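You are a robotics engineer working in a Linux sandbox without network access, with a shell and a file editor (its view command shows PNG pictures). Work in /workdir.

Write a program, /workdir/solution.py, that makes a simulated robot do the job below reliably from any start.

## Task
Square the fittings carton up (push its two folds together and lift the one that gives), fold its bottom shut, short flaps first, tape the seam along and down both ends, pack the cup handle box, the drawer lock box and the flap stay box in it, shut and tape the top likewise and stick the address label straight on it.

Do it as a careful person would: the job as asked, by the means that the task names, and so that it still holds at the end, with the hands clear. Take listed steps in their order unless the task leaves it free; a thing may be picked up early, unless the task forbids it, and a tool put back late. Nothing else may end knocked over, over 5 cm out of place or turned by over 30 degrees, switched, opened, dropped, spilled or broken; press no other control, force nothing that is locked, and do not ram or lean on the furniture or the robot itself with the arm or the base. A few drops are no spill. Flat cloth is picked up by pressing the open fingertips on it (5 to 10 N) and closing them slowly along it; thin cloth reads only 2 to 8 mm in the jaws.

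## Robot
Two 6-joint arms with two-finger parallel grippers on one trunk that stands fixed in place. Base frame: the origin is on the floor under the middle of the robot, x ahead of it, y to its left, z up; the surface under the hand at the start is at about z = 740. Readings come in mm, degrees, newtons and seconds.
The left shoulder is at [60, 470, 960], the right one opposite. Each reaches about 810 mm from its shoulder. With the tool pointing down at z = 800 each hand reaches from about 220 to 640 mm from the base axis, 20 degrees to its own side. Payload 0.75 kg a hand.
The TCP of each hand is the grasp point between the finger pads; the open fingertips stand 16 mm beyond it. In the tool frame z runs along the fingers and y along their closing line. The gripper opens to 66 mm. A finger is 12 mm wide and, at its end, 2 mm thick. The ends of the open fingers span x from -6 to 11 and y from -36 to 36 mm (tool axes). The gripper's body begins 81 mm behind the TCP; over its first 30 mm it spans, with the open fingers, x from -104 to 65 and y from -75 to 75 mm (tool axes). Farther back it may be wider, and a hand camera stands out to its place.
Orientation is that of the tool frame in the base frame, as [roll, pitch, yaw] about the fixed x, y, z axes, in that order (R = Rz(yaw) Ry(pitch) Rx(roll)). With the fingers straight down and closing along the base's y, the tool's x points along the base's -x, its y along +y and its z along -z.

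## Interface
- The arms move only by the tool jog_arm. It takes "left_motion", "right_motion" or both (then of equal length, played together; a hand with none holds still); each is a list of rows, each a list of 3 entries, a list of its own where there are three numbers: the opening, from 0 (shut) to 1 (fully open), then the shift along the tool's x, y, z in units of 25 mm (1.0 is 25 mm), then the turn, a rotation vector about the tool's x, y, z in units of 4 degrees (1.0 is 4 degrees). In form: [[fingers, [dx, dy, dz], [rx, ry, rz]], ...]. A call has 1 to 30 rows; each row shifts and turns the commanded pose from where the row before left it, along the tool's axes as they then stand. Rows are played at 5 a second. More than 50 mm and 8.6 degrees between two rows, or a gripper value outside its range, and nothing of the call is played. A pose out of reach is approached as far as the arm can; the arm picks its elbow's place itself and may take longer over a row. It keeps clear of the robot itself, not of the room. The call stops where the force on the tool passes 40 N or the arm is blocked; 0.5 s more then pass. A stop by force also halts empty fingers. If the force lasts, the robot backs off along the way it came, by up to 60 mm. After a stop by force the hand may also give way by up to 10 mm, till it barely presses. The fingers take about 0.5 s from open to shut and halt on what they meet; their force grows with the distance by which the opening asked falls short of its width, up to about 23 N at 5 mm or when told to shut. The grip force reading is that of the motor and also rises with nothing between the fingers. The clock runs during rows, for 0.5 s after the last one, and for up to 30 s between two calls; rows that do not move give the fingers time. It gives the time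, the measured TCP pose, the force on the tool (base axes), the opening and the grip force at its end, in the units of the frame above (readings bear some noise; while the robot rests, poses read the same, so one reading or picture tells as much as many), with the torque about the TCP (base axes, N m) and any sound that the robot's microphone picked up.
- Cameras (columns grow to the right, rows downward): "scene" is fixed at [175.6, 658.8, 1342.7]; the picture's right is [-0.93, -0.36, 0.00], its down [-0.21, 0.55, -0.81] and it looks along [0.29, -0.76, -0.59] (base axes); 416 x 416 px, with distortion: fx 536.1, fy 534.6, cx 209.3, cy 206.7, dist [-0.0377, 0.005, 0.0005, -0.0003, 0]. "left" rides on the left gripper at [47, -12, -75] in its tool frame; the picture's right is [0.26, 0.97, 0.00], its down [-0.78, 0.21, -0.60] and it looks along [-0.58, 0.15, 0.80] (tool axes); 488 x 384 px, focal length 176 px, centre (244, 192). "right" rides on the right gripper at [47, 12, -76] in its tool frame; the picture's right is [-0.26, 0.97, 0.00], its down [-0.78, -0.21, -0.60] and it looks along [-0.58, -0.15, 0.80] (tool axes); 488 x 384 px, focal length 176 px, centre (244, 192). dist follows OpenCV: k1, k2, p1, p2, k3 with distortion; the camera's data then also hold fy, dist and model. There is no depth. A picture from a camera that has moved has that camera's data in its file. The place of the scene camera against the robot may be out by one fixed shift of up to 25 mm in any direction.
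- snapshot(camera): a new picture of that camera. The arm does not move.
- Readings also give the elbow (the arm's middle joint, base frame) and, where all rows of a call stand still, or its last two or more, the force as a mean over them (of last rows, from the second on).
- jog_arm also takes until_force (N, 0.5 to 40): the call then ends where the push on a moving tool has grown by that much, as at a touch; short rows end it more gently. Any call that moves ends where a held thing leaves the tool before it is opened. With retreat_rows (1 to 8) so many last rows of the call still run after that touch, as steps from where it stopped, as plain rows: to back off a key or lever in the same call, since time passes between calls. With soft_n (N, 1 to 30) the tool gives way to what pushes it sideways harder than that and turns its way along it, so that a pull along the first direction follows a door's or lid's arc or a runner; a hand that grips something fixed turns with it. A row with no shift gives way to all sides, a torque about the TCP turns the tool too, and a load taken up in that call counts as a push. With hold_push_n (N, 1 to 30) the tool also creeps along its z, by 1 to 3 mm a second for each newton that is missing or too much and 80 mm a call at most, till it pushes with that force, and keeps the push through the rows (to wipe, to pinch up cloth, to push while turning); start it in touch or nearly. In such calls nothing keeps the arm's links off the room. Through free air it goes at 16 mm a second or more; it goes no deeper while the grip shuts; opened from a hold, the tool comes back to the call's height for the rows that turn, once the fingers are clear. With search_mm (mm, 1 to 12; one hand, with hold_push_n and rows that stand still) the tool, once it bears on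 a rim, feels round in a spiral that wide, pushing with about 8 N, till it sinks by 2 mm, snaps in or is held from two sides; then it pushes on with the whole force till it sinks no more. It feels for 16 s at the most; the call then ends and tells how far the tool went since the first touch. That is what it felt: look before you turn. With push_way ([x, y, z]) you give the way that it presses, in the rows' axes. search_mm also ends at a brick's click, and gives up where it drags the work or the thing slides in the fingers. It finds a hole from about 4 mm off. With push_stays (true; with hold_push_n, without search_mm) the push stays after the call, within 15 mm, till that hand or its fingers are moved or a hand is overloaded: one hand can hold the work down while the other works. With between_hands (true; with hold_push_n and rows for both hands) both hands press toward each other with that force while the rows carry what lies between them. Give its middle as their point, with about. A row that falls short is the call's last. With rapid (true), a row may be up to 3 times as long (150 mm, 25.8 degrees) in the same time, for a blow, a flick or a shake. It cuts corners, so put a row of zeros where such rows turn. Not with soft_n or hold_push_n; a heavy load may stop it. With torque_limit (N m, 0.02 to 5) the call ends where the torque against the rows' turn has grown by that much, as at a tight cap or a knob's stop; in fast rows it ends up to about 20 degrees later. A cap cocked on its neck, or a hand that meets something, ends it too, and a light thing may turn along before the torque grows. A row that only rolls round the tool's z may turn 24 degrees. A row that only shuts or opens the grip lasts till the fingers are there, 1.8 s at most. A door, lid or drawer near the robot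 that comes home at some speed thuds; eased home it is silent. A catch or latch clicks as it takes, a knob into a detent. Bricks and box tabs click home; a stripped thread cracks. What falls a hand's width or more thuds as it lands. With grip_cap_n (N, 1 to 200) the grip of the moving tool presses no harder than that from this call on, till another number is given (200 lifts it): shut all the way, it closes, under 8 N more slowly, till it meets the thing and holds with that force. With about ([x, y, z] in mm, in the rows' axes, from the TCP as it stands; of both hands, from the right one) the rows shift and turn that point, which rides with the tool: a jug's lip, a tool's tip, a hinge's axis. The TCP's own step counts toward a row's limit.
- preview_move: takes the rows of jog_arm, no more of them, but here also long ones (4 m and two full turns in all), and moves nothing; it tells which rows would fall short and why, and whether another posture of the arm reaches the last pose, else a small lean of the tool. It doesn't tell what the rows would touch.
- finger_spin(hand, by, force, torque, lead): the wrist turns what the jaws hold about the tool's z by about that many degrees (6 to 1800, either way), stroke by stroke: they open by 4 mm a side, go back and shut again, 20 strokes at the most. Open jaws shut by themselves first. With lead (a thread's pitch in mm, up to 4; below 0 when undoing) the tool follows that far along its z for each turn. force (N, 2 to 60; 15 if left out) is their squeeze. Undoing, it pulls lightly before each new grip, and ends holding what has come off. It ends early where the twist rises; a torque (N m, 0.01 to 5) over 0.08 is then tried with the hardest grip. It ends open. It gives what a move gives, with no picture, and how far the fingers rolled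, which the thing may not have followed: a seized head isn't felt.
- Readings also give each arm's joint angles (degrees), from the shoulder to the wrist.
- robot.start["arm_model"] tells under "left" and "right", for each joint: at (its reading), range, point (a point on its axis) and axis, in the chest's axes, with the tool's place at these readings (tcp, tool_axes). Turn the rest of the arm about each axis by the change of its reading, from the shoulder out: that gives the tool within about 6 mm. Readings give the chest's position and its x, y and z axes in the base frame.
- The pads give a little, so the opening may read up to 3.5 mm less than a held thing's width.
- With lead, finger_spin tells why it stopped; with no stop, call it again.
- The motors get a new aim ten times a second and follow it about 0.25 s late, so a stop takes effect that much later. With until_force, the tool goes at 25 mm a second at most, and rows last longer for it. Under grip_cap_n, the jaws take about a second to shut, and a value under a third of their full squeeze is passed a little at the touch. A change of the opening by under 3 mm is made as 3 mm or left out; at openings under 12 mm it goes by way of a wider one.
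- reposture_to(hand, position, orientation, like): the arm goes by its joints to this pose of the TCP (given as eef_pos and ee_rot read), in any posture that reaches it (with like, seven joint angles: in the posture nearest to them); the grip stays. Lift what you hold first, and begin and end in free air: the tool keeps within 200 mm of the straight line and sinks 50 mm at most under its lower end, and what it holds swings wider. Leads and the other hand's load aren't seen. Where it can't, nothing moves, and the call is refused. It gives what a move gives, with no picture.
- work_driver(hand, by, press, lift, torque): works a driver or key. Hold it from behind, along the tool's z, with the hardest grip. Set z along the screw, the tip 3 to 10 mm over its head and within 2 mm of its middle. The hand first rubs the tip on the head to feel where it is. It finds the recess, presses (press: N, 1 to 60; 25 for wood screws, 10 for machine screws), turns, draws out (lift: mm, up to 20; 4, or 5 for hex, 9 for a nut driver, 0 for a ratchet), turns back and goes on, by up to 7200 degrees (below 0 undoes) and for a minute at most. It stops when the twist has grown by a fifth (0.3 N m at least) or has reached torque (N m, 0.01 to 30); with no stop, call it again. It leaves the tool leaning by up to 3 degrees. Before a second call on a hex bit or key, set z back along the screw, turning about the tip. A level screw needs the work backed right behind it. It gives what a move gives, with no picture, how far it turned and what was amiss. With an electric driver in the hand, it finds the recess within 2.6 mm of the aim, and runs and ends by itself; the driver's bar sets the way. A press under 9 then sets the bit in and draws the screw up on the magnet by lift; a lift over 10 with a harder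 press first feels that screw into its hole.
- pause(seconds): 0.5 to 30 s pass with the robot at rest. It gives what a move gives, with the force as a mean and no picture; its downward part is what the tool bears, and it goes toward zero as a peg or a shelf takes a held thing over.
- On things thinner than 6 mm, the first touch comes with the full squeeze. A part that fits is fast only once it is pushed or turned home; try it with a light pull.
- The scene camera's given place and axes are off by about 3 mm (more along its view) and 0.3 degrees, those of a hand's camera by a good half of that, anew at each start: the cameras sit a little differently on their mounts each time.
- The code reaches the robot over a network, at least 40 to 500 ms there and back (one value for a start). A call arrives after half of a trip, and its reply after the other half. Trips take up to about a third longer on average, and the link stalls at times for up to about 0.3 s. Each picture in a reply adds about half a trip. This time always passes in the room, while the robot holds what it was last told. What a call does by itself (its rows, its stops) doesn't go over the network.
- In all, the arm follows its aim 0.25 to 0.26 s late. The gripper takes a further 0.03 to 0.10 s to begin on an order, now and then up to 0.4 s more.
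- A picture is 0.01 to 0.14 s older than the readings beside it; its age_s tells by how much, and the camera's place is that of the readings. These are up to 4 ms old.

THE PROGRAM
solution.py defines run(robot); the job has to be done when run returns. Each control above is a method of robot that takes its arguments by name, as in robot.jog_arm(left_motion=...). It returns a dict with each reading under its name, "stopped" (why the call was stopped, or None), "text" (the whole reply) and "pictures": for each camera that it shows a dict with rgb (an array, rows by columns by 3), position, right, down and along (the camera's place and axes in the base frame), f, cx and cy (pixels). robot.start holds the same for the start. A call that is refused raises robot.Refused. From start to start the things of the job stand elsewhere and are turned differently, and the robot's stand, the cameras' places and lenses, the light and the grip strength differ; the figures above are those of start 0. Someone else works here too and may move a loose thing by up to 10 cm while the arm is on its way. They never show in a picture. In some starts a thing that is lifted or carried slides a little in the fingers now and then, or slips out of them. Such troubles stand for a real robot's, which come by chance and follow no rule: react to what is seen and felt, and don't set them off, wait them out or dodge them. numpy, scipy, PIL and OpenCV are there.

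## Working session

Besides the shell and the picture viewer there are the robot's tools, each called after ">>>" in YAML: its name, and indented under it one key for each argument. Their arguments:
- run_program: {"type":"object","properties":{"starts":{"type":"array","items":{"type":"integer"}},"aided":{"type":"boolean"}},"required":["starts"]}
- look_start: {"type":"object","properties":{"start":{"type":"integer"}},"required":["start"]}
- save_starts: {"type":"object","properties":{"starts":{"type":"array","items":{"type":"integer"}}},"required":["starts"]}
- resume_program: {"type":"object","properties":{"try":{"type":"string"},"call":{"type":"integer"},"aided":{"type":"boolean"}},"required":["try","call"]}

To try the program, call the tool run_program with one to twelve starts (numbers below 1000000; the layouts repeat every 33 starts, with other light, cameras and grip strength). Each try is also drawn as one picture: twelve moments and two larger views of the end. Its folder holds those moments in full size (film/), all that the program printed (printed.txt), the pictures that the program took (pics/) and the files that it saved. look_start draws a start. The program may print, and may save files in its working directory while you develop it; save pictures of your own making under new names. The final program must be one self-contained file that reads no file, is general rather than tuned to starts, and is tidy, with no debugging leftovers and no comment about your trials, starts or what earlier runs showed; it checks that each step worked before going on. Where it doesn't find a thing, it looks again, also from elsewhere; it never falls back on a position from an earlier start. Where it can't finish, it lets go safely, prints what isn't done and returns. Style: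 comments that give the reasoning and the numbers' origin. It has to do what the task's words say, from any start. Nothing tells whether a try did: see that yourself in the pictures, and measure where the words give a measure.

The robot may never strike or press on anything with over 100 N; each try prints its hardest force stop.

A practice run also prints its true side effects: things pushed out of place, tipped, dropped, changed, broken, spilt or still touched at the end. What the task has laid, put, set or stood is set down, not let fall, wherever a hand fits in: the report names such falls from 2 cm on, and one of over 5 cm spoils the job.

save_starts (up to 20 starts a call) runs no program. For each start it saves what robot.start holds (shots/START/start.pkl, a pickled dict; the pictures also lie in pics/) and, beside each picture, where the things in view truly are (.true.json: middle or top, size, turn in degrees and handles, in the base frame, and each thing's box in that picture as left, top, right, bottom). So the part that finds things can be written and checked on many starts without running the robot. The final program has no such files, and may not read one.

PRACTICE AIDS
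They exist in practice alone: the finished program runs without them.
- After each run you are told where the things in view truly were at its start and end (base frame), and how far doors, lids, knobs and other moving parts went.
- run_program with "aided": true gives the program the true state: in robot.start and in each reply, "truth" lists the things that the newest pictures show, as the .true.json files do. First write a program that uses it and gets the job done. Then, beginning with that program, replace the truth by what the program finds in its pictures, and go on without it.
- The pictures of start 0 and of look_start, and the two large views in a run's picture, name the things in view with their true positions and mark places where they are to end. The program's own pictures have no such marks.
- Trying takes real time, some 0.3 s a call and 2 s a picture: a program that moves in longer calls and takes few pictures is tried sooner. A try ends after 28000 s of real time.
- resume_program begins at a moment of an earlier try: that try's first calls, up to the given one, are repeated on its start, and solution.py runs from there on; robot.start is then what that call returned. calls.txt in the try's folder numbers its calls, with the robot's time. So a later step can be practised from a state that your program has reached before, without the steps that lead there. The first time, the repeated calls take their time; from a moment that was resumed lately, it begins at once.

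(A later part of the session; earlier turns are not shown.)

View /workdir/tmp/a.png

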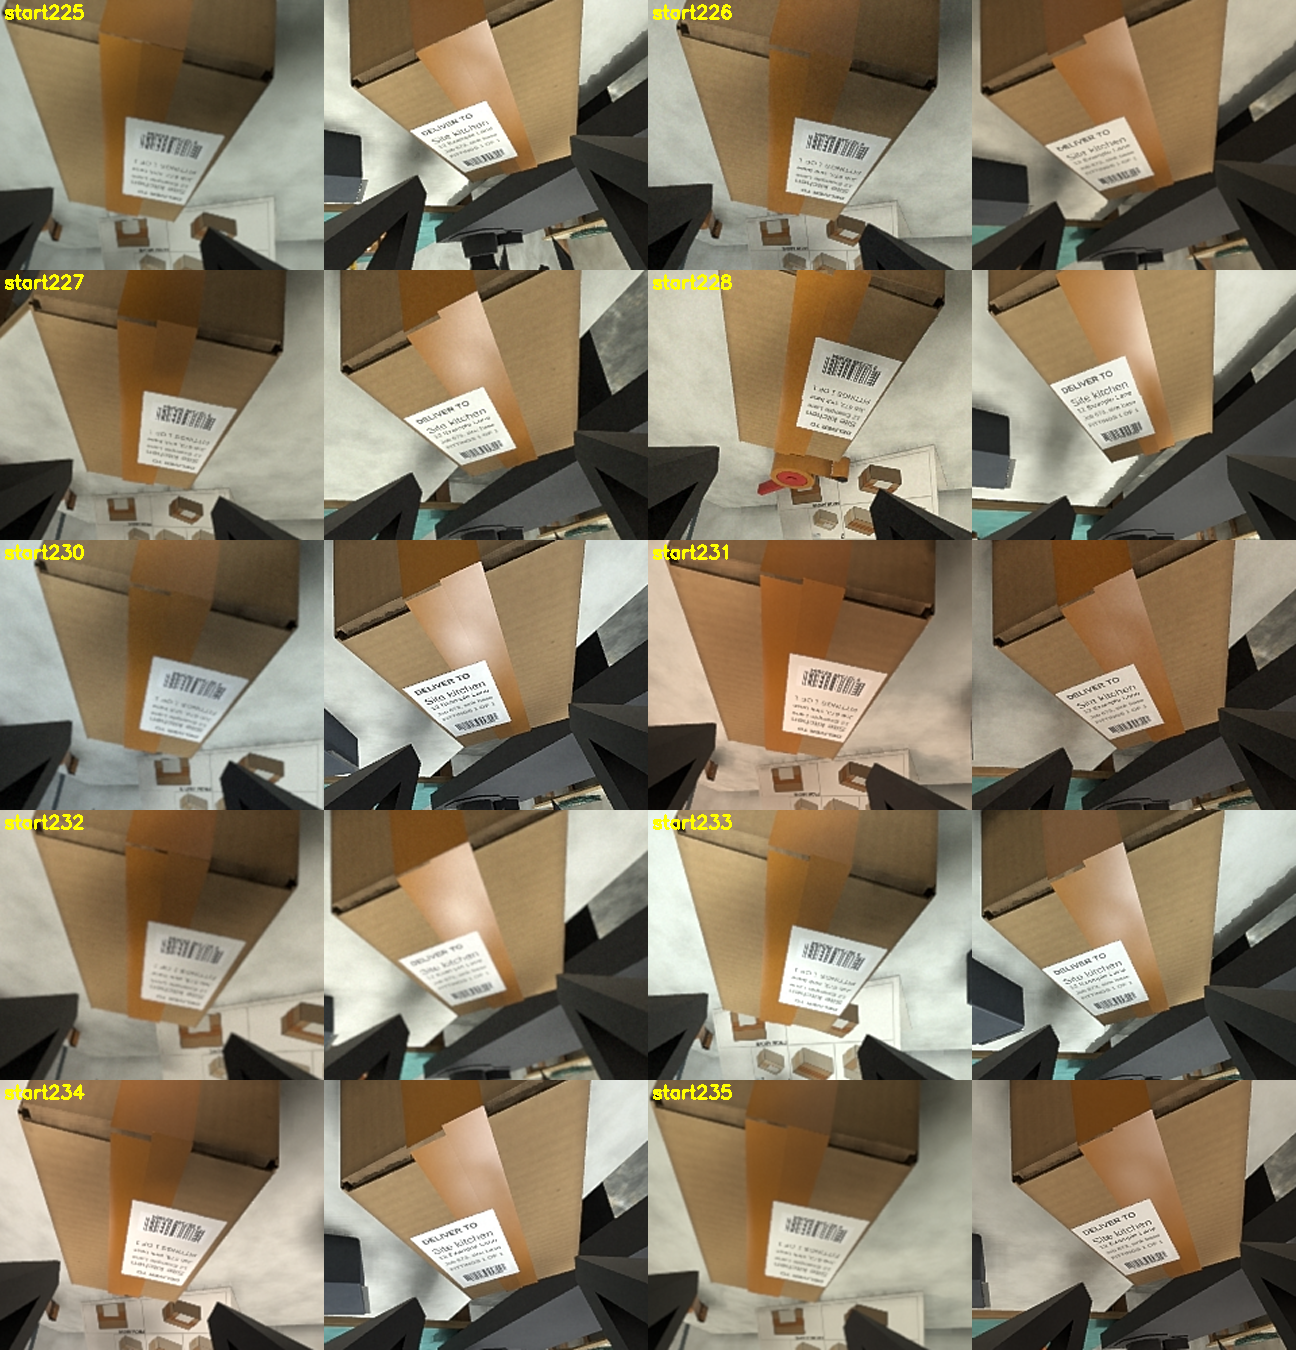

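```bash
cd /workdir; cat src/6_tape.py
```

```text
HANDLE = 24.0   # the gun's handle, between the jaws
# Where the gun is picked up. Nearer by, the leaning hand would touch the robot;
# turned less, the wrist would have to pass through straight.
STAND = Gun(410, -650, 15)
TIPPING_PLACE = Gun(380, -570, -15)   # where the hand can lean far over to either side


class Taper(Folder):
    """The tape gun, in the right hand."""

    # Where the fingertips are on the gun, in its axes. The hand leans towards the head, so that the gun
    # can hang from it; from a grip straight across the handle it would swing down and creep out.
    usual_grasp = grasp = np.array([41.0, 0, -18]), lean(X, 45, camera_up=True)
    strips = 0        # how many have been begun on this end of the carton
    unbroken = False  # whether one of them has reached the far wall without the snap of a cut
    gun_home = None   # where it lay before it was first touched

    def see_gun(self):
        arm, gun = self.right, self.gun
        views = self.look({arm: self.vantage(arm, point(gun, TABLE) + 70 * heading(gun.yaw), gun.yaw, 0, 260)})
        try:
            self.gun = find_gun(views, self.carton, gun)
        except Hitch:
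            self.gun = find_gun(self.sweep(arm), self.carton)
        self.gun_home = self.gun_home or self.gun

    def on_handle(self, gun, up=0, gap=JAWS):
        """From above; with the hand the other way round if the gun, as last seen, points back at the robot.
        An upright hand reaches 555 from its shoulder: beyond that it leans out."""
        p, R = gun.pose()
        p = p + R[:, 0] * LIES[gun.lie][3]
        out = point(p - self.right.shoulder, 0)
        R = turn(np.cross(out, Z), np.clip((size(out) - 555) / 3.5, 0, 40)) @ lean(heading(gun.yaw), 0, abs(wrap(self.gun.yaw)) > 115)
        return Aim(point(p, max(p[2] - 21, TABLE + 8 + abs(R[2, 1]) * JAWS / 2) + up), R, gap)

    def tipping(self, gun, tipped):
        """The hand rolls it past its balance: that is at 26 degrees when it stands on edge, at 66 when it lies on its face."""
        (p, R), grip = gun.pose(), self.on_handle(gun)
        for share in np.linspace(0, 0.55 if tipped.lie in (FLAT, FACE_DOWN) else 0.88, 5)[1:]:
            q, Q = between((p, R), tipped.pose(), share)
            q[2] = TABLE + 4 - (np.concatenate(GUN + [LOOSE_END]) @ Q[2]).min()
            aim = Aim(q + Q @ R.T @ (grip.p - p), Q @ R.T @ grip.R, JAWS)
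            yield aim.moved(Z * max(TABLE + 8 - hand([aim])[:, 2].min(), 0)).opened(0)

    def handle_gun(self, there, lie):
        """Draws the gun there by its handle, and tips it if it is to lie another way. The open hand
        comes upright before it rises, or its lower finger would take the handle along."""
        arm, gun, end = self.right, self.gun, there._replace(lie=lie)
        aims = [self.on_handle(there, 1, 0), *(self.tipping(there, end) if there.lie != lie else ())]
        leaving = [self.on_handle(end, up) for up in (2, 130)]
        self.body.enter({arm: [self.on_handle(gun, 130), self.on_handle(gun), *aims, *leaving]})
        self.approach({arm: self.on_handle(gun, 55)})
        self.gun = find_gun(self.pictures(arm), self.carton, gun)
        if self.gun.lie == gun.lie and size(np.subtract(self.gun, gun)[:2]) < 30:
            self.move({arm: self.on_handle(self.gun)}, 15)
            self.grip(arm)
            self.move({arm: aims}, 12, 5, holding=HANDLE)
            self.gun = end
            self.grip(arm, JAWS)
            self.move({arm: leaving}, 25)
        self.rise(arm, 1000)

    def shift_gun(self, goal):
        """If it has fallen some other way up, it is first turned back, a quarter at a time; a raised handle is pressed down."""
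        for _ in range(7):
            self.see_gun()
            gun, place = self.gun, goal if self.gun.lie == FLAT else TIPPING_PLACE
            by = wrap(place.yaw - gun.yaw)
            if gun.lie == FLAT and size(np.subtract(gun, goal)[:2]) < 15 and abs(by) < 8:
                return
            there = Gun(*place[:2], gun.yaw + np.clip(by, -90, 90), HEAD_UP if gun.lie == HANDLE_UP else gun.lie)
            self.handle_gun(there, there.lie if abs(by) > 90 else HEAD_UP if gun.lie == FACE_DOWN else FLAT)
        raise Hitch("the tape gun won't lie where it should")

    def gun_at(self, p, R, gap=0):
        return Aim(p + R @ self.grasp[0], R @ self.grasp[1], gap)

    def roller_at(self, p, way, angle, push=np.zeros(3)):
        """The roller's middle at p, rolling along `way`; at -90 degrees the gun hangs straight down."""
        R = frame(np.cross(Z, way), way * cos(angle) + Z * sin(angle))
        aim = self.gun_at(p - R @ ROLLER, R)
        return aim._replace(push=push, at=p - aim.p)

    def raising(self, gun):
        """Up by the handle while the head stays on the table, then low over it and round towards the carton."""
        p, R = gun.pose()
        head = point(p + R[:, 0] * 248, TABLE)
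        swing = [self.gun_at(head + Q @ (p - head) + Z * min(angle, 3) - R[:, 0] * max(1.5 * angle - 30, 0), Q @ R)
                 for angle in range(0, 61, 10) for Q in [turn(R[:, 1], angle)]]
        return swing, [swing[-1].moved(30 * Z - 20 * R[:, 0])] + [
            self.roller_at(np.array([x, y, z]), heading(way), angle)
            for x, y, z, way, angle in ((480, -540, 790.0, -30, -80), (440, -480, 800.0, 30, -90), (450, -400, 800.0, 90, -90))]

    def reaching(self, gun):
        grip, way = self.gun_at(*gun.pose(), JAWS), heading(gun.yaw)
        return [Aim(grip.p + 110 * Z + 35 * way, lean(way, 20, camera_up=True), JAWS), grip.moved(35 * Z), grip]

    def take_gun(self):
        arm, home = self.right, self.gun_home or self.gun
        self.shift_gun(STAND._replace(y=min(STAND.y, home.y + 30)))   # if it lay farther out, the leaflet may stand at its head
        above, near, grip = self.reaching(self.gun)
        self.body.enter({arm: [above, near, grip, *sum(self.raising(self.gun), [])]})
        self.approach({arm: near}, mm=20)
        self.move({arm: grip}, 10, rest=2)
        self.grip(arm)
        demand(abs(self.body.gap(arm) - HANDLE + 2) < 5, "the tape gun isn't in the jaws")
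        (p, R), (tips, axes) = self.gun.pose(), self.body.pose(arm)
        self.grasp = (tips - p) @ R * (1, 0, 1), R.T @ grip.R
        swing, carry = self.raising(self.gun)
        self.move({arm: swing[1:]}, 15, 4, holding=HANDLE)
        arm.load = 3.5, (np.array([120, 15, 0]) - self.grasp[0]) @ self.grasp[1]   # its weight is mostly the roll's
        self.move({arm: carry}, 30, 6, holding=HANDLE)

    def check_grasp(self, views):
        self.grasp = find_grasp(views, *self.body.pose(self.right), self.grasp, self.carton.parts())

    def lay_gun_down(self):
        """If it has slid in the jaws it is laid so much farther out, so that the hand ends where it began. The hand
        leans no more than it did then, or its housing would meet the table: that turns the gun back in the jaws."""
        arm = self.right
        with suppress(Hitch):
            self.check_grasp(self.pictures(arm))
        x, y, _ = point(self.gun, 0) + heading(self.gun.yaw) * max(self.usual_grasp[0][0] - self.grasp[0][0], 0)
        self.gun = self.gun._replace(x=x, y=y)
        swing, carry = self.raising(self.gun)
        self.grasp = np.array([self.grasp[0][0], 0, self.usual_grasp[0][2]]), self.usual_grasp[1]
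        above, near, grip = self.reaching(self.gun)
        swing = [Aim(point(aim.p, max(aim.p[2], grip.p[2])), grip.R if aim.R[2, 2] > grip.R[2, 2] else aim.R) for aim in swing]
        self.move({arm: carry[::-1]}, 30, 6, holding=HANDLE)
        arm.load = 0.0, np.zeros(3)
        self.move({arm: swing[::-1]}, 15, 4, holding=HANDLE)
        self.grip(arm, JAWS)
        self.move({arm: [near, above]})

    def taping(self, carton):
        """The left hand holds the flaps shut, at first astride the seam and then beside it. The roller, 12 in radius,
        runs up one end wall, along the seam and down the other; the tape takes hold from about 5 N on. At the far
        wall the gun leans well ahead, so that the roller meets it and the blade stays off the tape."""
        u, n, top = carton.u, carton.n, carton.top

        def astride(up, force=0):
            return Aim(top + 80 * u + up * Z, lean(-u, 40), JAWS, -force * Z)

        def beside(up, force=0, along=20, across=52):
            return Aim(top + along * u + across * n + up * Z, lean(heading(carton.yaw + 115), 55), 0, -force * Z)

        def roll(*stations):
            return {self.right: [self.roller_at(top + along * u + up * Z, u, angle, force * (u * cos(way) + Z * sin(way)))
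                                 for along, up, angle, force, way in stations]}

        return [({self.left: [astride(65)]}, 35),
                (roll((-170, -58, -90, 0, 0), (-137, -58, -90, 0, 0)), 15),
                ({self.left: [astride(40, 5), astride(20, 12), astride(10, 12)]}, 8),
                (roll((-124, -58, -90, 0, 0), (-120, -58, -90, 8, 0)), 4),
                *((roll((-120, up, -90, 8, 0)), 8) for up in (-46, -30, -8)),
                # The push eases at the corner, or the roller would shoot over it and the blade cut.
                (roll((-122, -2, -90, 5, 0), (-124, 6, -90, 3, 0), (-123, 17, -90, 2, 0), (-113, 16, -90, 2, -45), (-100, 12, -90, 8, -90)), 4),
                (roll((-20, 12, -90, 8, -90)), 10),
                ({self.left: [astride(10), astride(60), beside(90, 0, 100, 90), beside(25)]}, 30),
                ({self.left: [beside(4, 12)]}, 8),
                (roll((50, 12, -100, 8, -90)), 14),
                (roll((106, 12, -100, 7.4, -90)), 10),   # too light to be fed in, for it may be over the edge
                # Loaded, it would spring far down the wall from this corner: so it goes round in the air.
                # Its weight and the wall's push turn it by 8 degrees in the jaws: the roller is 25 lower than told.
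                (roll((108, 18, -100, 0, 0), (128, 20, -135, 0, 0), (131, 14, -149, 0, 0), (130, 0, -149, 0, 0)), 8),
                (roll((124, 0, -149, 8, 180)), 4),
                (roll((124, -15, -149, 8, 180)), 5),
                (roll((124, -32, -149, 8, 180)), 5),
                # Tipping the gun back brings the blade onto the tape.
                (roll(*((124, -38, angle, 7, 180) for angle in (-136, -130, -124, -116))), 8),
                (roll((150, -38, -116, 0, 0), (160, 50, -100, 0, 0), (-170, 50, -90, 0, 0)), 30),
                ({self.left: [beside(4), beside(90, 0, 60, 100)]}, 30)]

    def run_tape(self, carton):
        """The roller has to keep within 15 mm of the seam, or the tape doesn't take."""
        arm, shift, views = self.right, np.zeros(3), self.pictures(self.right, self.left)
        self.check_carton(views[1:])
        self.check_grasp(views)
        script = self.taping(carton)
        demand(self.grasp[0][0] > 15 and reachable(arm, route(script, arm), 0), "the tape gun has slid too far in the jaws")
        self.approach({arm: script[1][0][arm][-1]})
        self.guesses, self.body.heard = (carton._replace(long_left=90, long_right=90), carton), ""
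        self.perform(script[2:3])
        for plan, mm in script[3:7]:
            shift = self.roll_along(plan[arm], mm, shift)
        demand("rip" in self.body.heard, "the tape doesn't come off the roll")
        self.strips, self.body.heard = self.strips + 1, ""
        for plan, mm in script[7:]:
            if arm in plan:
                shift = self.roll_along(plan[arm], mm, shift)
                self.unbroken |= arm.aim.push @ carton.u < -1 and "snap" not in self.body.heard
            else:
                self.move(plan, mm, 4)

    def roll_along(self, aims, mm, shift):
        """One stretch. The gun pries the jaws apart as it is pressed, so the roller is then fed in by as much as the
        hand has overshot. A hand that is held back at a corner takes it again, wider. Gives the shift from here on."""
        arm, u, n, first, last = self.right, self.carton.u, self.carton.n, aims[0].push, aims[-1].push
        shift = n * (shift @ n) + first * (shift @ first) / max(first @ first, 1)   # a feed holds for one face only
        for _ in range(4):
            self.move({arm: [aim.moved(shift) for aim in aims]}, mm, 4, holding=HANDLE)
            if size(np.cross(first, last)) < 1 or self.body.lag(arm) @ unit(first) > -8:
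                break
            shift = shift - 8 * unit(last)
        else:
            raise Hitch("the roller won't go round the corner")
        shift = shift - 0.7 * n * (self.body.lag(arm) @ n + shift @ n)   # back towards the seam
        if last @ u < -7.5 and self.body.lag(arm)[2] > 2.5:   # held up by the far edge: off it, and lower through the air
            self.move({arm: [Aim(aims[-1].p + shift + 12 * u - down * Z, aims[-1].R) for down in (0, 15)]}, 6, holding=HANDLE)
            return n * (shift @ n)
        for _ in range(4 * (size(last) > 7.5)):
            beyond = self.body.lag(arm) @ unit(last)
            if abs(beyond) < 1.5 or beyond + shift @ unit(last) > 32:
                break
            shift = shift + beyond * unit(last)
            self.move({arm: aims[-1].moved(shift)}, 4, holding=HANDLE)
        return shift

    def back_off(self, carton):
        """After a hitch the gun goes back to where the strip begins: over the carton, if it has got that far."""
        arm = self.right
        self.rest(self.left)
        along = (arm.aim.p + arm.aim.R @ self.grasp[1].T @ (ROLLER - self.grasp[0]) - carton.middle) @ carton.u
        aims = [Aim(arm.aim.p - 25 * carton.u, arm.aim.R)]
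        if along > -115:
            aims = [Aim(arm.aim.p + 60 * Z - 3 * arm.aim.push, arm.aim.R), self.roller_at(carton.top - 170 * carton.u + 40 * Z, carton.u, -90)]
        with suppress(Hitch):
            self.move({arm: aims}, 15)

    def tape(self):
        if self.in_place([self.taping], *TAPING_PLACE):
            arm, carton, self.guesses = self.right, self.carton, (self.carton,)
            self.rest(*self.arms)
            self.take_gun()
            script = self.taping(carton)
            try:
                self.approach(script[0][0])
                self.approach(script[1][0], holding=HANDLE)
                self.run_tape(carton)
            except Hitch:
                if self.body.gap(arm) > HANDLE - 9:
                    self.back_off(carton)
                    self.lay_gun_down()
                raise
            self.lay_gun_down()

    def is_taped(self):
        """More than three strips would do no good: then it has to be enough that the flaps stay shut."""
        carton = self.carton
        if carton.long_left <= 80:
            return False
        if min(tape_seen(self.views, carton)) <= 0.8:   # an end wall may have been seen too steeply
            self.views += self.look({arm: self.vantage(arm, carton.top + 113 * arm.side * carton.u, carton.yaw + 90 + 90 * arm.side, 55, 150)
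                                     for arm in self.arms})
        whole = self.unbroken and min(tape_seen(self.views, carton)) > 0.8
        if not whole and self.strips >= 3:
            print("The tape may not run in one piece along the seam and down both ends.")
        return whole or self.strips >= 3
```

```bash
cd /workdir; cat src/7_run.py
```

```text
# The short flaps swing down to 55 from the carton's middle, so two boxes lie side by side within that, and the
# third on top of them. For each: how far along the carton it is lowered and where it is then pushed to, how far
# across it the fingertips are, the height of what it rests on, and the hand's tilt, which lifts its housing
# over the long flap. The box is let go with its lower end on the floor.
PACKING = {"red": (27, 27, 32, 747, 25), "blue": (-30, -19, 32, 747, 25), "green": (0, 0, 15, 787, 8)}


class Job(Taper):
    taped = labelled = False
    centrings = 0

    def __init__(self, robot):
        super().__init__(robot)
        self.boxes, self.carton = {}, None

    def stowing(self, carton, colour):
        box, (first, last, across, floor, tilt) = self.boxes[colour], PACKING[colour]
        height = floor + (box.length / 2 + OFF_MIDDLE) * sin(tilt) + (box.height - DEPTH) * cos(tilt)

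        def at(along, up=0, gap=0):   # rolled so that the fingers' rail stays between the short flaps
            R = turn(carton.n, (along - last) / 4) @ lean(carton.n, 25 if up > 100 else tilt)
            return Aim(point(carton.middle + along * carton.u + across * carton.n, height + up), R, gap)

        above, free = at(first, 985 - height), box.width + 8
        return [({self.left: aims}, mm) for aims, mm in (
            ([Aim(above.p + 220 * carton.u, lean(heading(-40), 0), 0), above], 30), ([at(first, 45)], 15), ([at(first, 8)], 6),
            ([at(first, 2), at(last), at(last, -6), at(last, -6)], 4), ([at(last, -6, free)] * 3, 6), ([at(last, 985 - height, free)], 20))]

    def look_inside(self, colour):
        """The box, if it is in the carton. Both short flaps show from above, which places the carton best along its length."""
        carton, arm = self.carton, self.left
        self.rest(self.right)
        self.rise(arm, 944)
        views = self.look({arm: self.vantage(arm, carton.middle, bearing(carton.n), 5, 150)})
        self.carton = carton.put(carton.middle + carton.u * ((find_carton(views, carton).middle - carton.middle) @ carton.u), carton.yaw)
        with suppress(Hitch):
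            box = find_box(views, colour, self.screen, floor=PACKING[colour][3])
            return box if carton.block().distance(box.at()) == 0 else None

    def stow(self, colour):
        arm = self.left
        self.rest(arm)
        self.locate(colour)
        if not self.packing_grips(colour, self.boxes[colour]):
            self.park(colour)
        box, script = self.boxes[colour], self.stowing(self.carton, colour)
        self.body.enter({self.right: self.vantage(self.right, self.carton.middle, 90, 45, 350)})
        self.take(colour, min(self.packing_grips(colour, box), key=lambda way: abs(wrap(box.yaw + way + 20))), OFF_MIDDLE)
        grip, (outside, above), self.guesses = arm.aim, script[0][0][arm], (self.carton,)
        try:
            self.move({arm: [grip.moved(Z * 90), outside, above]}, 30, holding=box.width)
            self.body.trim(arm)
            tips, axes = self.body.pose(arm)
            held = tips + (CORNERS * (box.length + 20, box.width, box.height) + (OFF_MIDDLE, 0, box.height / 2 - DEPTH)) @ axes.T
            self.check_carton(self.pictures(*self.arms), [held])
            for plan, mm in script[1:3]:
                self.move(plan, mm, holding=box.width)
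                self.settle(arm)
        except Hitch:
            if self.body.gap(arm) > box.width - 9:
                self.rise(arm, 985)
                self.move({arm: [outside, grip.moved(Z * 90), grip.moved(Z * 15)]}, 25)
                self.move({arm: grip}, 5)
            raise
        self.perform(script[3:])

    def centre(self, box):
        """The top box has 8 mm to spare from either short flap: it is gripped again and moved to the middle."""
        arm, carton = self.left, self.carton
        way = heading(carton.yaw - 90 + wrap(box.yaw - carton.yaw + 90, 180))
        grip = Aim(box.at(z=765 + box.height) + way * (22 - (box.at() - carton.middle) @ carton.n), lean(way, 15), JAWS)
        goal = Aim(point(carton.middle + 22 * carton.n, grip.p[2]), lean(carton.n, 15), 0)
        self.guesses = (carton,)
        self.approach({arm: [grip.moved(Z * 140), grip.moved(Z * 30)]}, mm=15)
        self.move({arm: grip}, 8)
        self.grip(arm)
        self.move({arm: [grip.moved(Z * 6).opened(0), goal.moved(Z * 6)]}, 4)
        self.settle(arm)
        self.move({arm: [goal, *[goal.opened(JAWS)] * 3]}, 4)
        self.move({arm: goal.moved(Z * 140).opened(JAWS)}, 20)

    def pack(self):
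        colour = next(iter(self.boxes))
        if self.in_place([*(partial(self.stowing, colour=other) for other in self.boxes), self.folding_short], (305, -20), 90):
            box, carton = self.look_inside(colour), self.carton
            if not box:
                self.stow(colour)
            elif colour == "green" and 3.5 < abs((box.at() - carton.middle) @ carton.u) < 25 and self.centrings < 3:
                self.centrings += 1
                self.centre(box)
            else:
                del self.boxes[colour]

    def peeling(self, pitch, side):
        way, end = heading(self.label.yaw), self.label.at(-57, 0, 815)
        return [({self.left: [pinch(end + along * way + up * Z, way, tilt, gap, side) for along, up, tilt, gap in stations]}, mm) for stations, mm in (
            ([(-60, 70, pitch + 10, 26), (-25, 10, pitch, 26)], 35), ([(-10, 0, pitch, 26), (14, -1, pitch, 26)], 8),
            ([(14, -1, pitch, 0)] * 4, 8), ([(-15, 5, pitch, 0)], 5), ([(-50, 50, pitch, 0), (-70, 130, 30, 0)], 8))]

    def labelling(self, carton, side, off_middle):
        way = -carton.u
        end = carton.top + 33 * carton.n + (57 - off_middle) * way

        def lay(angle, up=0, gap=0, back=0):
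            return pinch(end - way * (100 * cos(angle) + back) + Z * (100 * sin(angle) + up), way, 50, gap, side)

        def dab(along, up, force=0, gap=0):
            return Aim(end - along * way + up * Z, lean(heading(carton.yaw - 35), 35), gap, -force * Z)

        return [({self.left: [lay(60, 50), lay(60, 30)], self.right: [dab(-70, 90), dab(-50, 60)]}, 35),
                ({self.left: [lay(angle) for angle in (60, 48, 30, 15, 7)]}, 6),
                # It droops, so its end lands about 8 short. It is held down firmly while its glue lets go of the finger.
                ({self.right: [dab(32, 30), dab(32, 14), dab(32, 2)]}, 10),
                ({self.right: [dab(32, 2, 4)]}, 10),
                ({self.left: [lay(7, 0, 13)] * 3 + [lay(7, 2, 13, 35)]}, 4),
                ({self.left: [lay(7, 80, 0, 90)]}, 30),
                # Pressed down point by point, for rubbing would drag the carton along.
                ({self.right: [dab(*station, gap) for gap, alongs in ((0, (20, 50, 80, 110)), (40, range(102, 23, -13))) for along in alongs
                               for station in ((along, 12, 0), (along, 3, 6), (along, 3, 6), (along, 12, 0))]}, 10),
                ({self.right: [dab(0, 90)]}, 30)]

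    def labelling_that_fits(self, carton, side):
        """The leaflet shows the label in the middle of a long flap; where room is short it goes nearer to the left hand."""
        return next(filter(self.fits, (self.labelling(carton, side, off) for off in ((0, 15, 30) if self.cramped else (0,)))), None)

    def peels(self):
        """The pitches and sides from which the left hand can take the label, and the room that it needs for each."""
        routes = {(pitch, side): route(self.peeling(pitch, side), self.left) for pitch in (20, 27, 35, 42) for side in (1, -1)}
        return {way: hand(aims) for room in (15, 3) for way, aims in routes.items()
                if reachable(self.left, aims, room) and self.plate.distance(hand(aims)) > 4}

    def see_label(self):
        """Whether it is on the feeder, from the front or else from either side."""
        arm, feeder, views = self.left, self.feeder, []
        self.rest(*self.arms)
        for swing, tilt, far in ((0, 15, 150), (-40, 30, 200), (40, 0, 230)):
            views += self.look({arm: self.vantage(arm, feeder.at(-40, 0, 815), feeder.yaw + swing, tilt, far)})
            with suppress(Hitch):
                found = find_feeder(views, (feeder.x - 110, feeder.x + 110), (feeder.y - 110, feeder.y + 110), feeder)
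                if label_seen(views, *found):
                    self.feeder, self.label = found
                    return True
        return False

    def peel(self, pitch, side):
        arm, script = self.left, self.peeling(pitch, side)
        self.body.enter({arm: route(script, arm)})
        self.approach(script[0][0], mm=20)
        self.perform(script[1:])

    def offer(self, side):
        """Brings the label over the carton. It can't be put down meanwhile, so after a hitch the hand keeps hold of it."""
        for _ in range(4):
            with suppress(Hitch):
                script = self.labelling_that_fits(self.carton, side) or self.labelling(self.carton, side, 0)
                self.body.enter({arm: route(script, arm) for arm in self.arms})
                self.approach(script[0][0])
                views = self.pictures(*self.arms)
                held = self.left.aim.p + (CORNERS * (100, 70, 130) + 55 * Z) @ self.left.aim.R.T
                if still_there(views, self.carton, [held]):
                    return script
                self.carton = find_carton(views, self.carton, behind=[held])
            self.cramped = True
            self.rise(self.left)
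        raise Hitch("the label can't be brought over the carton")

    def stick(self, side):
        """If the label isn't on the carton afterwards, it has come away on the finger and is between the jaws again."""
        for _ in range(3):
            script, self.guesses = self.offer(side), (self.carton,)
            self.perform(script[1:2])
            *above, touch = script[2][0][self.right]
            self.approach({self.right: above}, mm=10)
            self.perform(shifted(script[3:], {self.right: Z * self.bear({self.right: touch}, 4)[self.right]}))
            with suppress(Hitch):
                return label_skew(self.look({self.right: self.vantage(self.right, self.carton.top, self.carton.yaw, 30)}), self.carton)

    def check_label(self):
        self.guesses = (self.carton,)
        carton = self.see(behind=[self.carton.top + CORNERS * (170, 130, 2) @ turn(Z, self.carton.yaw).T])
        skew = label_skew(self.views, carton)
        if abs(skew) > 5:
            print(f"The label is {abs(skew):.0f} degrees off straight.")
        self.labelled = True

    def address(self):
        if not self.see_label():
            try:
                return self.check_label()
            except Hitch:
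                raise Failure("the address label is lost") from None
        peels = self.peels()

        def way_past(carton):
            return next((way for way, swept in peels.items() if carton.block().distance(swept) > 8
                         and self.labelling_that_fits(carton, way[1])), None)

        def labelling(carton):
            return (way := way_past(carton)) and self.labelling_that_fits(carton, way[1])

        demand(peels, "the address label is out of reach")
        if way_past(self.carton) or self.in_place([labelling], (340, -150), 120):
            pitch, side = way_past(self.carton) or max(peels, key=lambda way: self.carton.block().distance(peels[way]))
            self.peel(pitch, side)
            self.stick(side)
            self.check_label()

    def put_gun_back(self):
        self.rest(*self.arms)
        self.shift_gun(self.gun_home)
        self.rest(self.right)

    def next_step(self):
        """What the carton, as it is seen, needs next."""
        carton, self.grasp = self.see(), self.usual_grasp
        if carton.lying:
            self.taped, self.creased, self.unbroken, self.strips = False, False, False, 0
            return self.square if carton.shear < 70 else self.roll
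        if carton.lower_shut and self.boxes:
            return self.pack
        if carton.short < 45 or not self.creased:
            return self.true_up if abs(carton.shear - 90) > 16 else self.fold_short_flaps   # these square it from 15 degrees off
        if min(carton.long_left, carton.long_right) < 20:
            return self.fold_long_flaps
        self.taped = self.taped or self.is_taped()
        if not self.taped:
            return self.tape
        if not carton.lower_shut:
            return self.roll
        return None if self.labelled else self.address

    def undone(self):
        if not (self.carton and self.carton.lower_shut):
            yield "squaring, shutting and taping the carton's bottom"
        yield from (f"packing the {BOX_NAMES[colour]}" for colour in self.boxes or (() if self.carton else BOXES))
        if not (self.carton and self.carton.lower_shut and self.taped):
            yield "shutting and taping the top"
        yield "putting the tape gun back" if self.labelled else "the label"

    def prepare(self):
        self.attempt(self.survey)
        self.clear_the_way()
        if self.gun.y > STAND.y + 20:
            self.rest(*self.arms)
            self.attempt(self.shift_gun, STAND)
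        self.rest(*self.arms)
        self.guesses = (self.carton,)

    def finish(self):
        hitches = 0   # in a row
        for _ in range(70):
            step = self.attempt(self.next_step)
            if not step:
                return self.attempt(self.put_gun_back)
            try:
                self.attempt(step, tries=1)
                self.plate, hitches = PLATE, 0
            except Hitch:
                self.guesses, hitches = self.guesses or (self.carton,), hitches + 1
                if hitches == 12:
                    raise
        raise Hitch("too many steps have gone wrong")


def pinch(p, way, pitch, gap, side):
    """The fingers point along `way` and down by the pitch, one above the other."""
    return Aim(p, frame(way * cos(pitch) - Z * sin(pitch), side * np.cross(Z, way)), gap)


def run(robot):
    job = Job(robot)
    try:
        job.prepare()
        job.finish()
    except (Hitch, Failure) as trouble:
        job.withdraw()
        print(f"Stopped, for {trouble}. Not done: {', '.join(job.undone())}.")
```

```bash
cd /workdir; cat src/0_head.py src/1_motion.py
```

```text
"""Makes up the fittings carton, packs three boxes in it, tapes it and labels it.

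The hands first survey the table. Marks that both cameras see give the errors of the joints' readings, so
that all later moves are made in the true base frame. Things are found by laying the outlines of their
shapes over the colours in the pictures.

From then on the program looks at the carton, does the step that its state calls for, and looks again: so
each step is checked by the next look, and after a slip or a shove the work goes on from what is there.

Lengths are in mm, angles in degrees, forces in newtons. The sizes of things are measured on the things.
"""
from contextlib import suppress
from functools import cache, partial
from itertools import combinations, islice, product
from typing import NamedTuple

import cv2
import numpy as np
from scipy.optimize import minimize
from scipy.sparse import csr_matrix
from scipy.sparse.csgraph import connected_components
from scipy.spatial.transform import Rotation

X, Y, Z = np.eye(3)
TABLE = 740.0


class Hitch(Exception):
    """A step did not go as planned. The caller backs off, looks again and retries."""


class Failure(Exception):
    """Something has gone wrong that can't be made good."""


def demand(condition, trouble):
    if not condition:
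        raise Hitch(trouble)


# ---------------------------------------------------------------- geometry

def sin(degrees):
    return np.sin(np.radians(degrees))


def cos(degrees):
    return np.cos(np.radians(degrees))


def wrap(degrees, period=360.0):
    return (degrees + period / 2) % period - period / 2


def size(v):
    return float(np.linalg.norm(v))


def unit(v):
    return np.asarray(v, float) / size(v)


def point(xy, z):
    return np.array([xy[0], xy[1], z], float)


def heading(degrees):
    return np.array([cos(degrees), sin(degrees), 0.0])


def bearing(v):
    return float(np.degrees(np.arctan2(v[1], v[0])))


def turn(axis, degrees):
    x, y, z = unit(axis)
    K = np.array([[0, -z, y], [z, 0, -x], [-y, x, 0]])
    return np.eye(3) + sin(degrees) * K + (1 - cos(degrees)) * K @ K


def rotation(vector):
    return Rotation.from_rotvec(vector, degrees=True).as_matrix()


def rotation_vector(R):
    return Rotation.from_matrix(R).as_rotvec(degrees=True)


def frame(z, x):
    z = unit(z)
    x = unit(x - z * (x @ z))
    return np.column_stack([x, np.cross(z, x), z])


def lean(way, degrees, camera_up=False):
    """Fingers down, tipped towards the level direction `way`, the jaws closing across it."""
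    up = way * cos(degrees) + Z * sin(degrees)
    return frame(way * sin(degrees) - Z * cos(degrees), up if camera_up else -up)


def between(a, b, share):
    return a[0] + (b[0] - a[0]) * share, a[1] @ rotation(rotation_vector(a[1].T @ b[1]) * share)


def steps(a, b, mm, degrees):
    return int(np.ceil(max(size(b[0] - a[0]) / mm, size(rotation_vector(a[1].T @ b[1])) / degrees, 1)))


# ---------------------------------------------------------------- arms

TIPS = 16.0     # the fingertips stand this far beyond the TCP
JAWS = 66.0     # widest opening


class Aim(NamedTuple):
    """A waypoint: the place of the fingertips' middle, the tool's axes, the opening in mm
    (None: as it is), a force to put on the work, and where it acts, measured from the tips."""
    p: np.ndarray
    R: np.ndarray
    gap: float = None
    push: np.ndarray = np.zeros(3)
    at: np.ndarray = np.zeros(3)

    def moved(self, by):
        return self._replace(p=self.p + by)

    def opened(self, gap):
        return self._replace(gap=gap)


class Arm:
    """One arm: its links and ranges (those of the robot's arm_model), and what it was last told."""
    LOW = np.array([-175.0, -104, 26, -175, -105, -175])   # the elbow is kept 15 degrees off straight
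    HIGH = np.array([175.0, 70, 178, 175, 126, 175])
    UPPER, FORE, HAND = np.array([60.0, 0, 300]), 300.0, 199.7 + TIPS
    GIVE = np.array([0.6, 0.25, 0.27, 0.5, 0.4, 3.5])   # degrees per N m, measured by pressing

    def __init__(self, name):
        self.name = name
        self.side = 1 if name == "left" else -1
        self.shoulder = np.array([60.0, 470.0 * self.side, 960.0])
        self.offset = np.zeros(6)    # true joint angles less the readings
        self.mount = np.zeros(6)     # the camera's true seat against the given one: mm, degrees
        self.trim = np.zeros(6)      # the lag that the friction model leaves over
        self.drift = np.zeros(6)     # the way in which each joint last moved, -1 to 1
        self.cast = None             # the camera's colour cast
        self.load = 0.0, np.zeros(3)   # the weight in the jaws, and its middle in the tool's axes
        self.aim = self.q = self.command = None

    def chain(self, q):
        """The tips' pose, with a point on each joint's axis and that axis."""
        s = -self.side
        R1 = turn(Z, s * q[0])
        R2 = R1 @ turn(Y, q[1])
        R3 = R2 @ turn(Y, q[2])
        R4 = R3 @ turn(Z, s * q[3])
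        R = R4 @ turn(Y, q[4]) @ turn(Z, s * q[5])
        elbow = self.shoulder + R2 @ self.UPPER
        wrist = elbow + R3[:, 2] * self.FORE
        points = np.array([self.shoulder, self.shoulder, elbow, elbow, wrist, wrist])
        axes = np.array([s * Z, R1[:, 1], R1[:, 1], s * R3[:, 2], R4[:, 1], s * R[:, 2]])
        return wrist + R[:, 2] * self.HAND, R, points, axes

    def solve(self, p, R):
        """The joint angles for a pose, with the wrist bent either way; none if out of reach."""
        s, w = -self.side, p - R[:, 2] * self.HAND - self.shoulder
        a, b, d = size(self.UPPER), self.FORE, size(w)
        if d > a + b - 3:
            return []
        kink = np.arctan2(self.UPPER[0], self.UPPER[2])
        q2 = np.arctan2(size(w[:2]), w[2]) - np.arccos((a * a + d * d - b * b) / (2 * a * d)) - kink
        q3 = np.pi - np.arccos((a * a + b * b - d * d) / (2 * a * b)) + kink
        M = (turn(Z, bearing(w)) @ turn(Y, np.degrees(q2 + q3))).T @ R
        return [np.degrees([s * np.arctan2(w[1], w[0]), q2, q3, s * np.arctan2(k * M[1, 2], k * M[0, 2]),
                            k * np.arccos(np.clip(M[2, 2], -1, 1)), s * np.arctan2(k * M[2, 1], -k * M[2, 0])])
                for k in (1, -1)]

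    def room(self, q):
        """Degrees to the nearest joint end, or to the straight wrist, where the arm can't follow. The robot goes by its readings."""
        q = q - self.offset
        return min((q - self.LOW).min(), (self.HIGH - q).min(), abs(q[4]) - 8)

    def follow(self, q, aims):
        """The least room on straight lines from the joint angles q through the aims."""
        least, last = self.room(q), self.chain(q)[:2]
        for aim in aims:
            n = steps(last, aim, 40, 8)
            if n > 21:   # half a turn might be made either way round
                return -np.inf
            for k in range(1, n + 1):
                options = self.solve(*between(last, aim, k / n))
                if not options or np.abs(options[int(q[4] < 0)] - q).max() > 70:
                    return -np.inf
                q = options[int(q[4] < 0)]
                least = min(least, self.room(q))
            last = aim
        return least

    def told(self, q, aim):
        """The pose to ask for so that the soft joints end at q, pushing as the aim says."""
        p, R, points, axes = self.chain(q)
        elbow, wrist = points[2], points[4]
        # Link masses in kg and the lags in degrees are fitted to readings of free moves:
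        # each joint trails by its friction, the shoulder's growing with the weight that it bears.
        masses = ((0.8, 0.3 * self.shoulder + 0.7 * elbow), (0.75, (elbow + wrist) / 2), (1.05, wrist + R[:, 2] * 66))
        weight = 9.81e-3 * sum(m * (c - self.shoulder) @ np.cross(axes[1], Z) for m, c in masses)
        lag = -self.drift * np.array([0.08, 0.065 * weight + 0.22, 0.45, 0.0, 0.2, 0.1])
        lag[1] += 0.065 * weight - 0.1
        for force, at in ((aim.push, aim.at), (Z * self.load[0], R @ self.load[1])):
            lag -= self.GIVE * np.sum(axes * np.cross((p + at - points) / 1000, force), axis=1)
        p, R = self.chain(q - self.offset - lag - self.trim)[:2]
        return p - R[:, 2] * TIPS, R


class Body:
    """Both arms, moved in the true base frame."""

    def __init__(self, robot):
        self.robot, self.reply, self.heard = robot, robot.start, ""
        self.left, self.right = self.arms = Arm("left"), Arm("right")
        self.take_stock()

    def joints(self, arm):
        return np.delete(self.reply[arm.name + "_joint angles"], 2)   # the third is a dummy

    def read(self, arm):
        return (np.array(self.reply[arm.name + "_eef_pos"]),
                Rotation.from_euler("xyz", self.reply[arm.name + "_ee_rot"], degrees=True).as_matrix())

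    def gap(self, arm):
        return self.reply[arm.name + "_opening"]

    def force(self, arm):
        return np.array(self.reply[arm.name + "_wrist_force"])

    def pose(self, arm):
        """Where the fingertips truly are."""
        p, R = self.read(arm)
        return corrected(arm, self.joints(arm), arm.offset, p + R[:, 2] * TIPS, R)

    def lag(self, arm):
        """How far the point at which the hand pushes is from where it should be."""
        p, R = self.pose(arm)
        return p + R @ arm.aim.R.T @ arm.aim.at - arm.aim.p - arm.aim.at

    def take_stock(self):
        """At the start and after a stop the commanded pose is the measured one."""
        for arm in self.arms:
            arm.command = self.read(arm)
            self.reckon(arm)

    def reckon(self, arm):
        arm.q, arm.aim = self.joints(arm) + arm.offset, Aim(*self.pose(arm), arm.aim.gap if arm.aim else JAWS)

    def trim(self, *arms):
        """In free air, what a hand falls short by is added to its later commands."""
        for arm in arms or self.arms:
            arm.trim = np.clip(arm.trim + self.joints(arm) + arm.offset - arm.q, -2.5, 2.5)

    def call(self, name, **arguments):
        try:
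            self.reply = getattr(self.robot, name)(**arguments)
        except self.robot.Refused as refusal:
            raise Hitch(f"{name} was refused: {refusal}") from None
        self.heard += self.reply.get("heard", "")

    def move(self, plan, mm=35, degrees=7, rest=1, holding=None, **options):
        """Takes each arm of the plan through its aims on straight lines, the arms in step, at so
        many mm and degrees a row. `holding` is the width of a thing that must stay in the jaws."""
        plan = {arm: [aims] if isinstance(aims, Aim) else list(aims) for arm, aims in plan.items()}
        count = max(map(len, plan.values()))
        plan = {arm: aims + aims[-1:] * (count - len(aims)) for arm, aims in plan.items()}
        for _ in range(4):
            rows = self.lay_out(plan, mm, degrees, rest)
            leg = self.play(rows, options)
            demand(not holding or min(map(self.gap, plan)) > holding - 9, "the thing has left the fingers")
            if leg is None:
                return
            # Springy card or a box just let go counts as a held thing leaving: go on from there.
            plan = {arm: aims[leg:] for arm, aims in plan.items()}
        raise Hitch("the move keeps being stopped")

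    def lay_out(self, plan, mm, degrees, rest):
        """Rows of (number of the leg, {arm: (aim, joint angles)})."""
        rows, last = [], {arm: (arm.aim, arm.q) for arm in plan}
        for leg, ends in enumerate(zip(*plan.values())):
            begins = [last[arm][0] for arm in plan]
            n = max(steps(a, b, mm, degrees) for a, b in zip(begins, ends))
            for share in np.arange(1, n + 1) / n:
                for arm, a, b in zip(plan, begins, ends):
                    aim = Aim(*between(a, b, share), a.gap if b.gap is None else b.gap,
                              a.push + (b.push - a.push) * share, a.at + (b.at - a.at) * share)
                    options = arm.solve(aim.p, aim.R)
                    if not options:
                        raise Hitch(f"the {arm.name} hand can't reach {aim.p.round()}")
                    last[arm] = aim, min(options, key=lambda q: size(q - last[arm][1]))
                rows.append((leg, dict(last)))
        return rows + rows[-1:] * rest

    def play(self, rows, options):
        """Plays the rows; gives the leg at which a held thing left the tool, if one did."""
        while rows:
            arms, legs = list(rows[0][1]), []
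            before = {arm: (arm.aim, arm.q, arm.command, arm.drift) for arm in arms}
            motions = {arm.name + "_motion": [] for arm in arms}
            while rows and len(legs) <= 27:
                (leg, row), rows = rows[0], rows[1:]
                told = {}
                for arm, (aim, q) in row.items():
                    arm.drift = np.clip(arm.drift + (q - arm.q) / 0.4, -1, 1)
                    arm.aim, arm.q, told[arm] = aim, q, arm.told(q, aim)
                n = max(steps(arm.command, told[arm], 49, 8.4) for arm in arms)
                legs += [leg] * n
                for arm in arms:
                    for k in range(n, 0, -1):
                        (p0, R0), (p, R) = arm.command, between(arm.command, told[arm], 1 / k)
                        motions[arm.name + "_motion"].append([float(arm.aim.gap / JAWS), (R0.T @ (p - p0) / 25).tolist(),
                                                              (rotation_vector(R0.T @ R) / 4).tolist()])
                        arm.command = p, R
            try:
                self.call("jog_arm", **motions, **options)
            except Hitch:
                for arm, state in before.items():
                    arm.aim, arm.q, arm.command, arm.drift = state
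                raise
            stopped = self.reply["stopped"]
            short = [text for key, text in self.reply.items() if "out of reach" in key]
            if stopped:
                self.take_stock()
                if "held thing" not in stopped:
                    raise Hitch(stopped)
                return legs[int(stopped.split("row ")[1].split()[0].strip(":")) - 1]
            if short:   # the commanded pose is now unknown: a move by the joints to where the arm is sets it anew
                for arm in arms:
                    self.reckon(arm)
                    self.reposture(arm, arm.q)
                raise Hitch(short[0])
        return None

    def rise(self, arm, z=1010):
        """Straight up, as far as the reach allows."""
        for top in np.arange(z, arm.aim.p[2], -30):
            if arm.follow(arm.q, [arm.aim.moved(Z * (top - arm.aim.p[2]))]) > 0:
                return self.move({arm: Aim(point(arm.aim.p, top), arm.aim.R)})

    def enter(self, plan, **options):
        """Brings each arm through free air to the first of its aims, with the wrist bent the way
        that leaves room for the others too. If no straight line leads there, it goes by its joints."""
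        plan = {arm: [aims] if isinstance(aims, Aim) else aims for arm, aims in plan.items()}
        for arm, aims in plan.items():
            if arm.follow(arm.q, aims) <= 3:
                self.change_posture(arm, aims)
        straight = {arm: aims[0] for arm, aims in plan.items()
                    if steps(arm.aim, aims[0], 0.1, 0.1) > 1 or aims[0].gap not in (None, arm.aim.gap)}
        if straight:
            self.move(straight, **options)

    def change_posture(self, arm, aims):
        """By the joints to well above the first aim. Where the even path of the joints strays 200 mm from the
        straight line or sinks by 50, the robot takes another that can't be foreseen: so it goes in stages that don't."""
        def even(q):
            path = np.array([arm.chain(q)[0] for q in np.linspace(arm.q, q, 9)])
            line = np.linspace(path[0], path[-1], 9)
            return max(map(size, path - line)) < 140 and path[:, 2].min() > line[:, 2].min() - 30

        postures = [(2 * min(arm.follow(q, aims), 10) + up / 20 - size(q - arm.q) / 50, q)
                    for up in (0, 40, 80, 120) if aims[0].p[2] + up < 1100 or not up for q in arm.solve(aims[0].p + Z * up, aims[0].R)]
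        merit, goal = max(postures, key=lambda posture: posture[0], default=(-np.inf, None))
        demand(merit > -16, f"the {arm.name} hand can't work at {aims[0].p.round()}")
        self.rise(arm, 1040)
        for _ in range(12):
            stages = sorted(filter(even, np.linspace(goal, arm.q, 8, endpoint=False)), key=lambda q: abs(q[4]) < 12)   # a straight wrist last
            if not any(self.reposture(arm, q) for q in [*stages, goal]):
                break
            if size(goal - arm.q) < 0.01:
                return
        raise Hitch(f"the {arm.name} arm finds no way to {aims[0].p.round()}")

    def reposture(self, arm, q):
        """Whether the robot has found a way to these joint angles."""
        arm.drift, arm.trim = np.clip((q - arm.q) / 0.4, -1, 1), np.zeros(6)
        aim = Aim(*arm.chain(q)[:2], arm.aim.gap)
        p, R = arm.told(q, aim)
        try:
            self.call("reposture_to", hand=arm.name, position=p.tolist(), like=np.insert(q - arm.offset, 2, 0).tolist(),
                      orientation=Rotation.from_matrix(R).as_euler("xyz", degrees=True).tolist())
        except Hitch:
            return False
        if self.reply["stopped"]:
            self.take_stock()
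            raise Hitch(self.reply["stopped"])
        arm.aim, arm.q, arm.command = aim, q, (p, R)
        return True

    def picture(self, arm):
        return View(self.robot.snapshot(camera=arm.name)["pictures"][arm.name], arm, self)


def corrected(arm, readings, offset, p, R):
    """A pose that rides on the hand, moved from where the motors place it to where it is."""
    p0, R0 = arm.chain(readings)[:2]
    p1, R1 = arm.chain(readings + offset)[:2]
    return p1 + R1 @ R0.T @ (p - p0), R1 @ R0.T @ R
```

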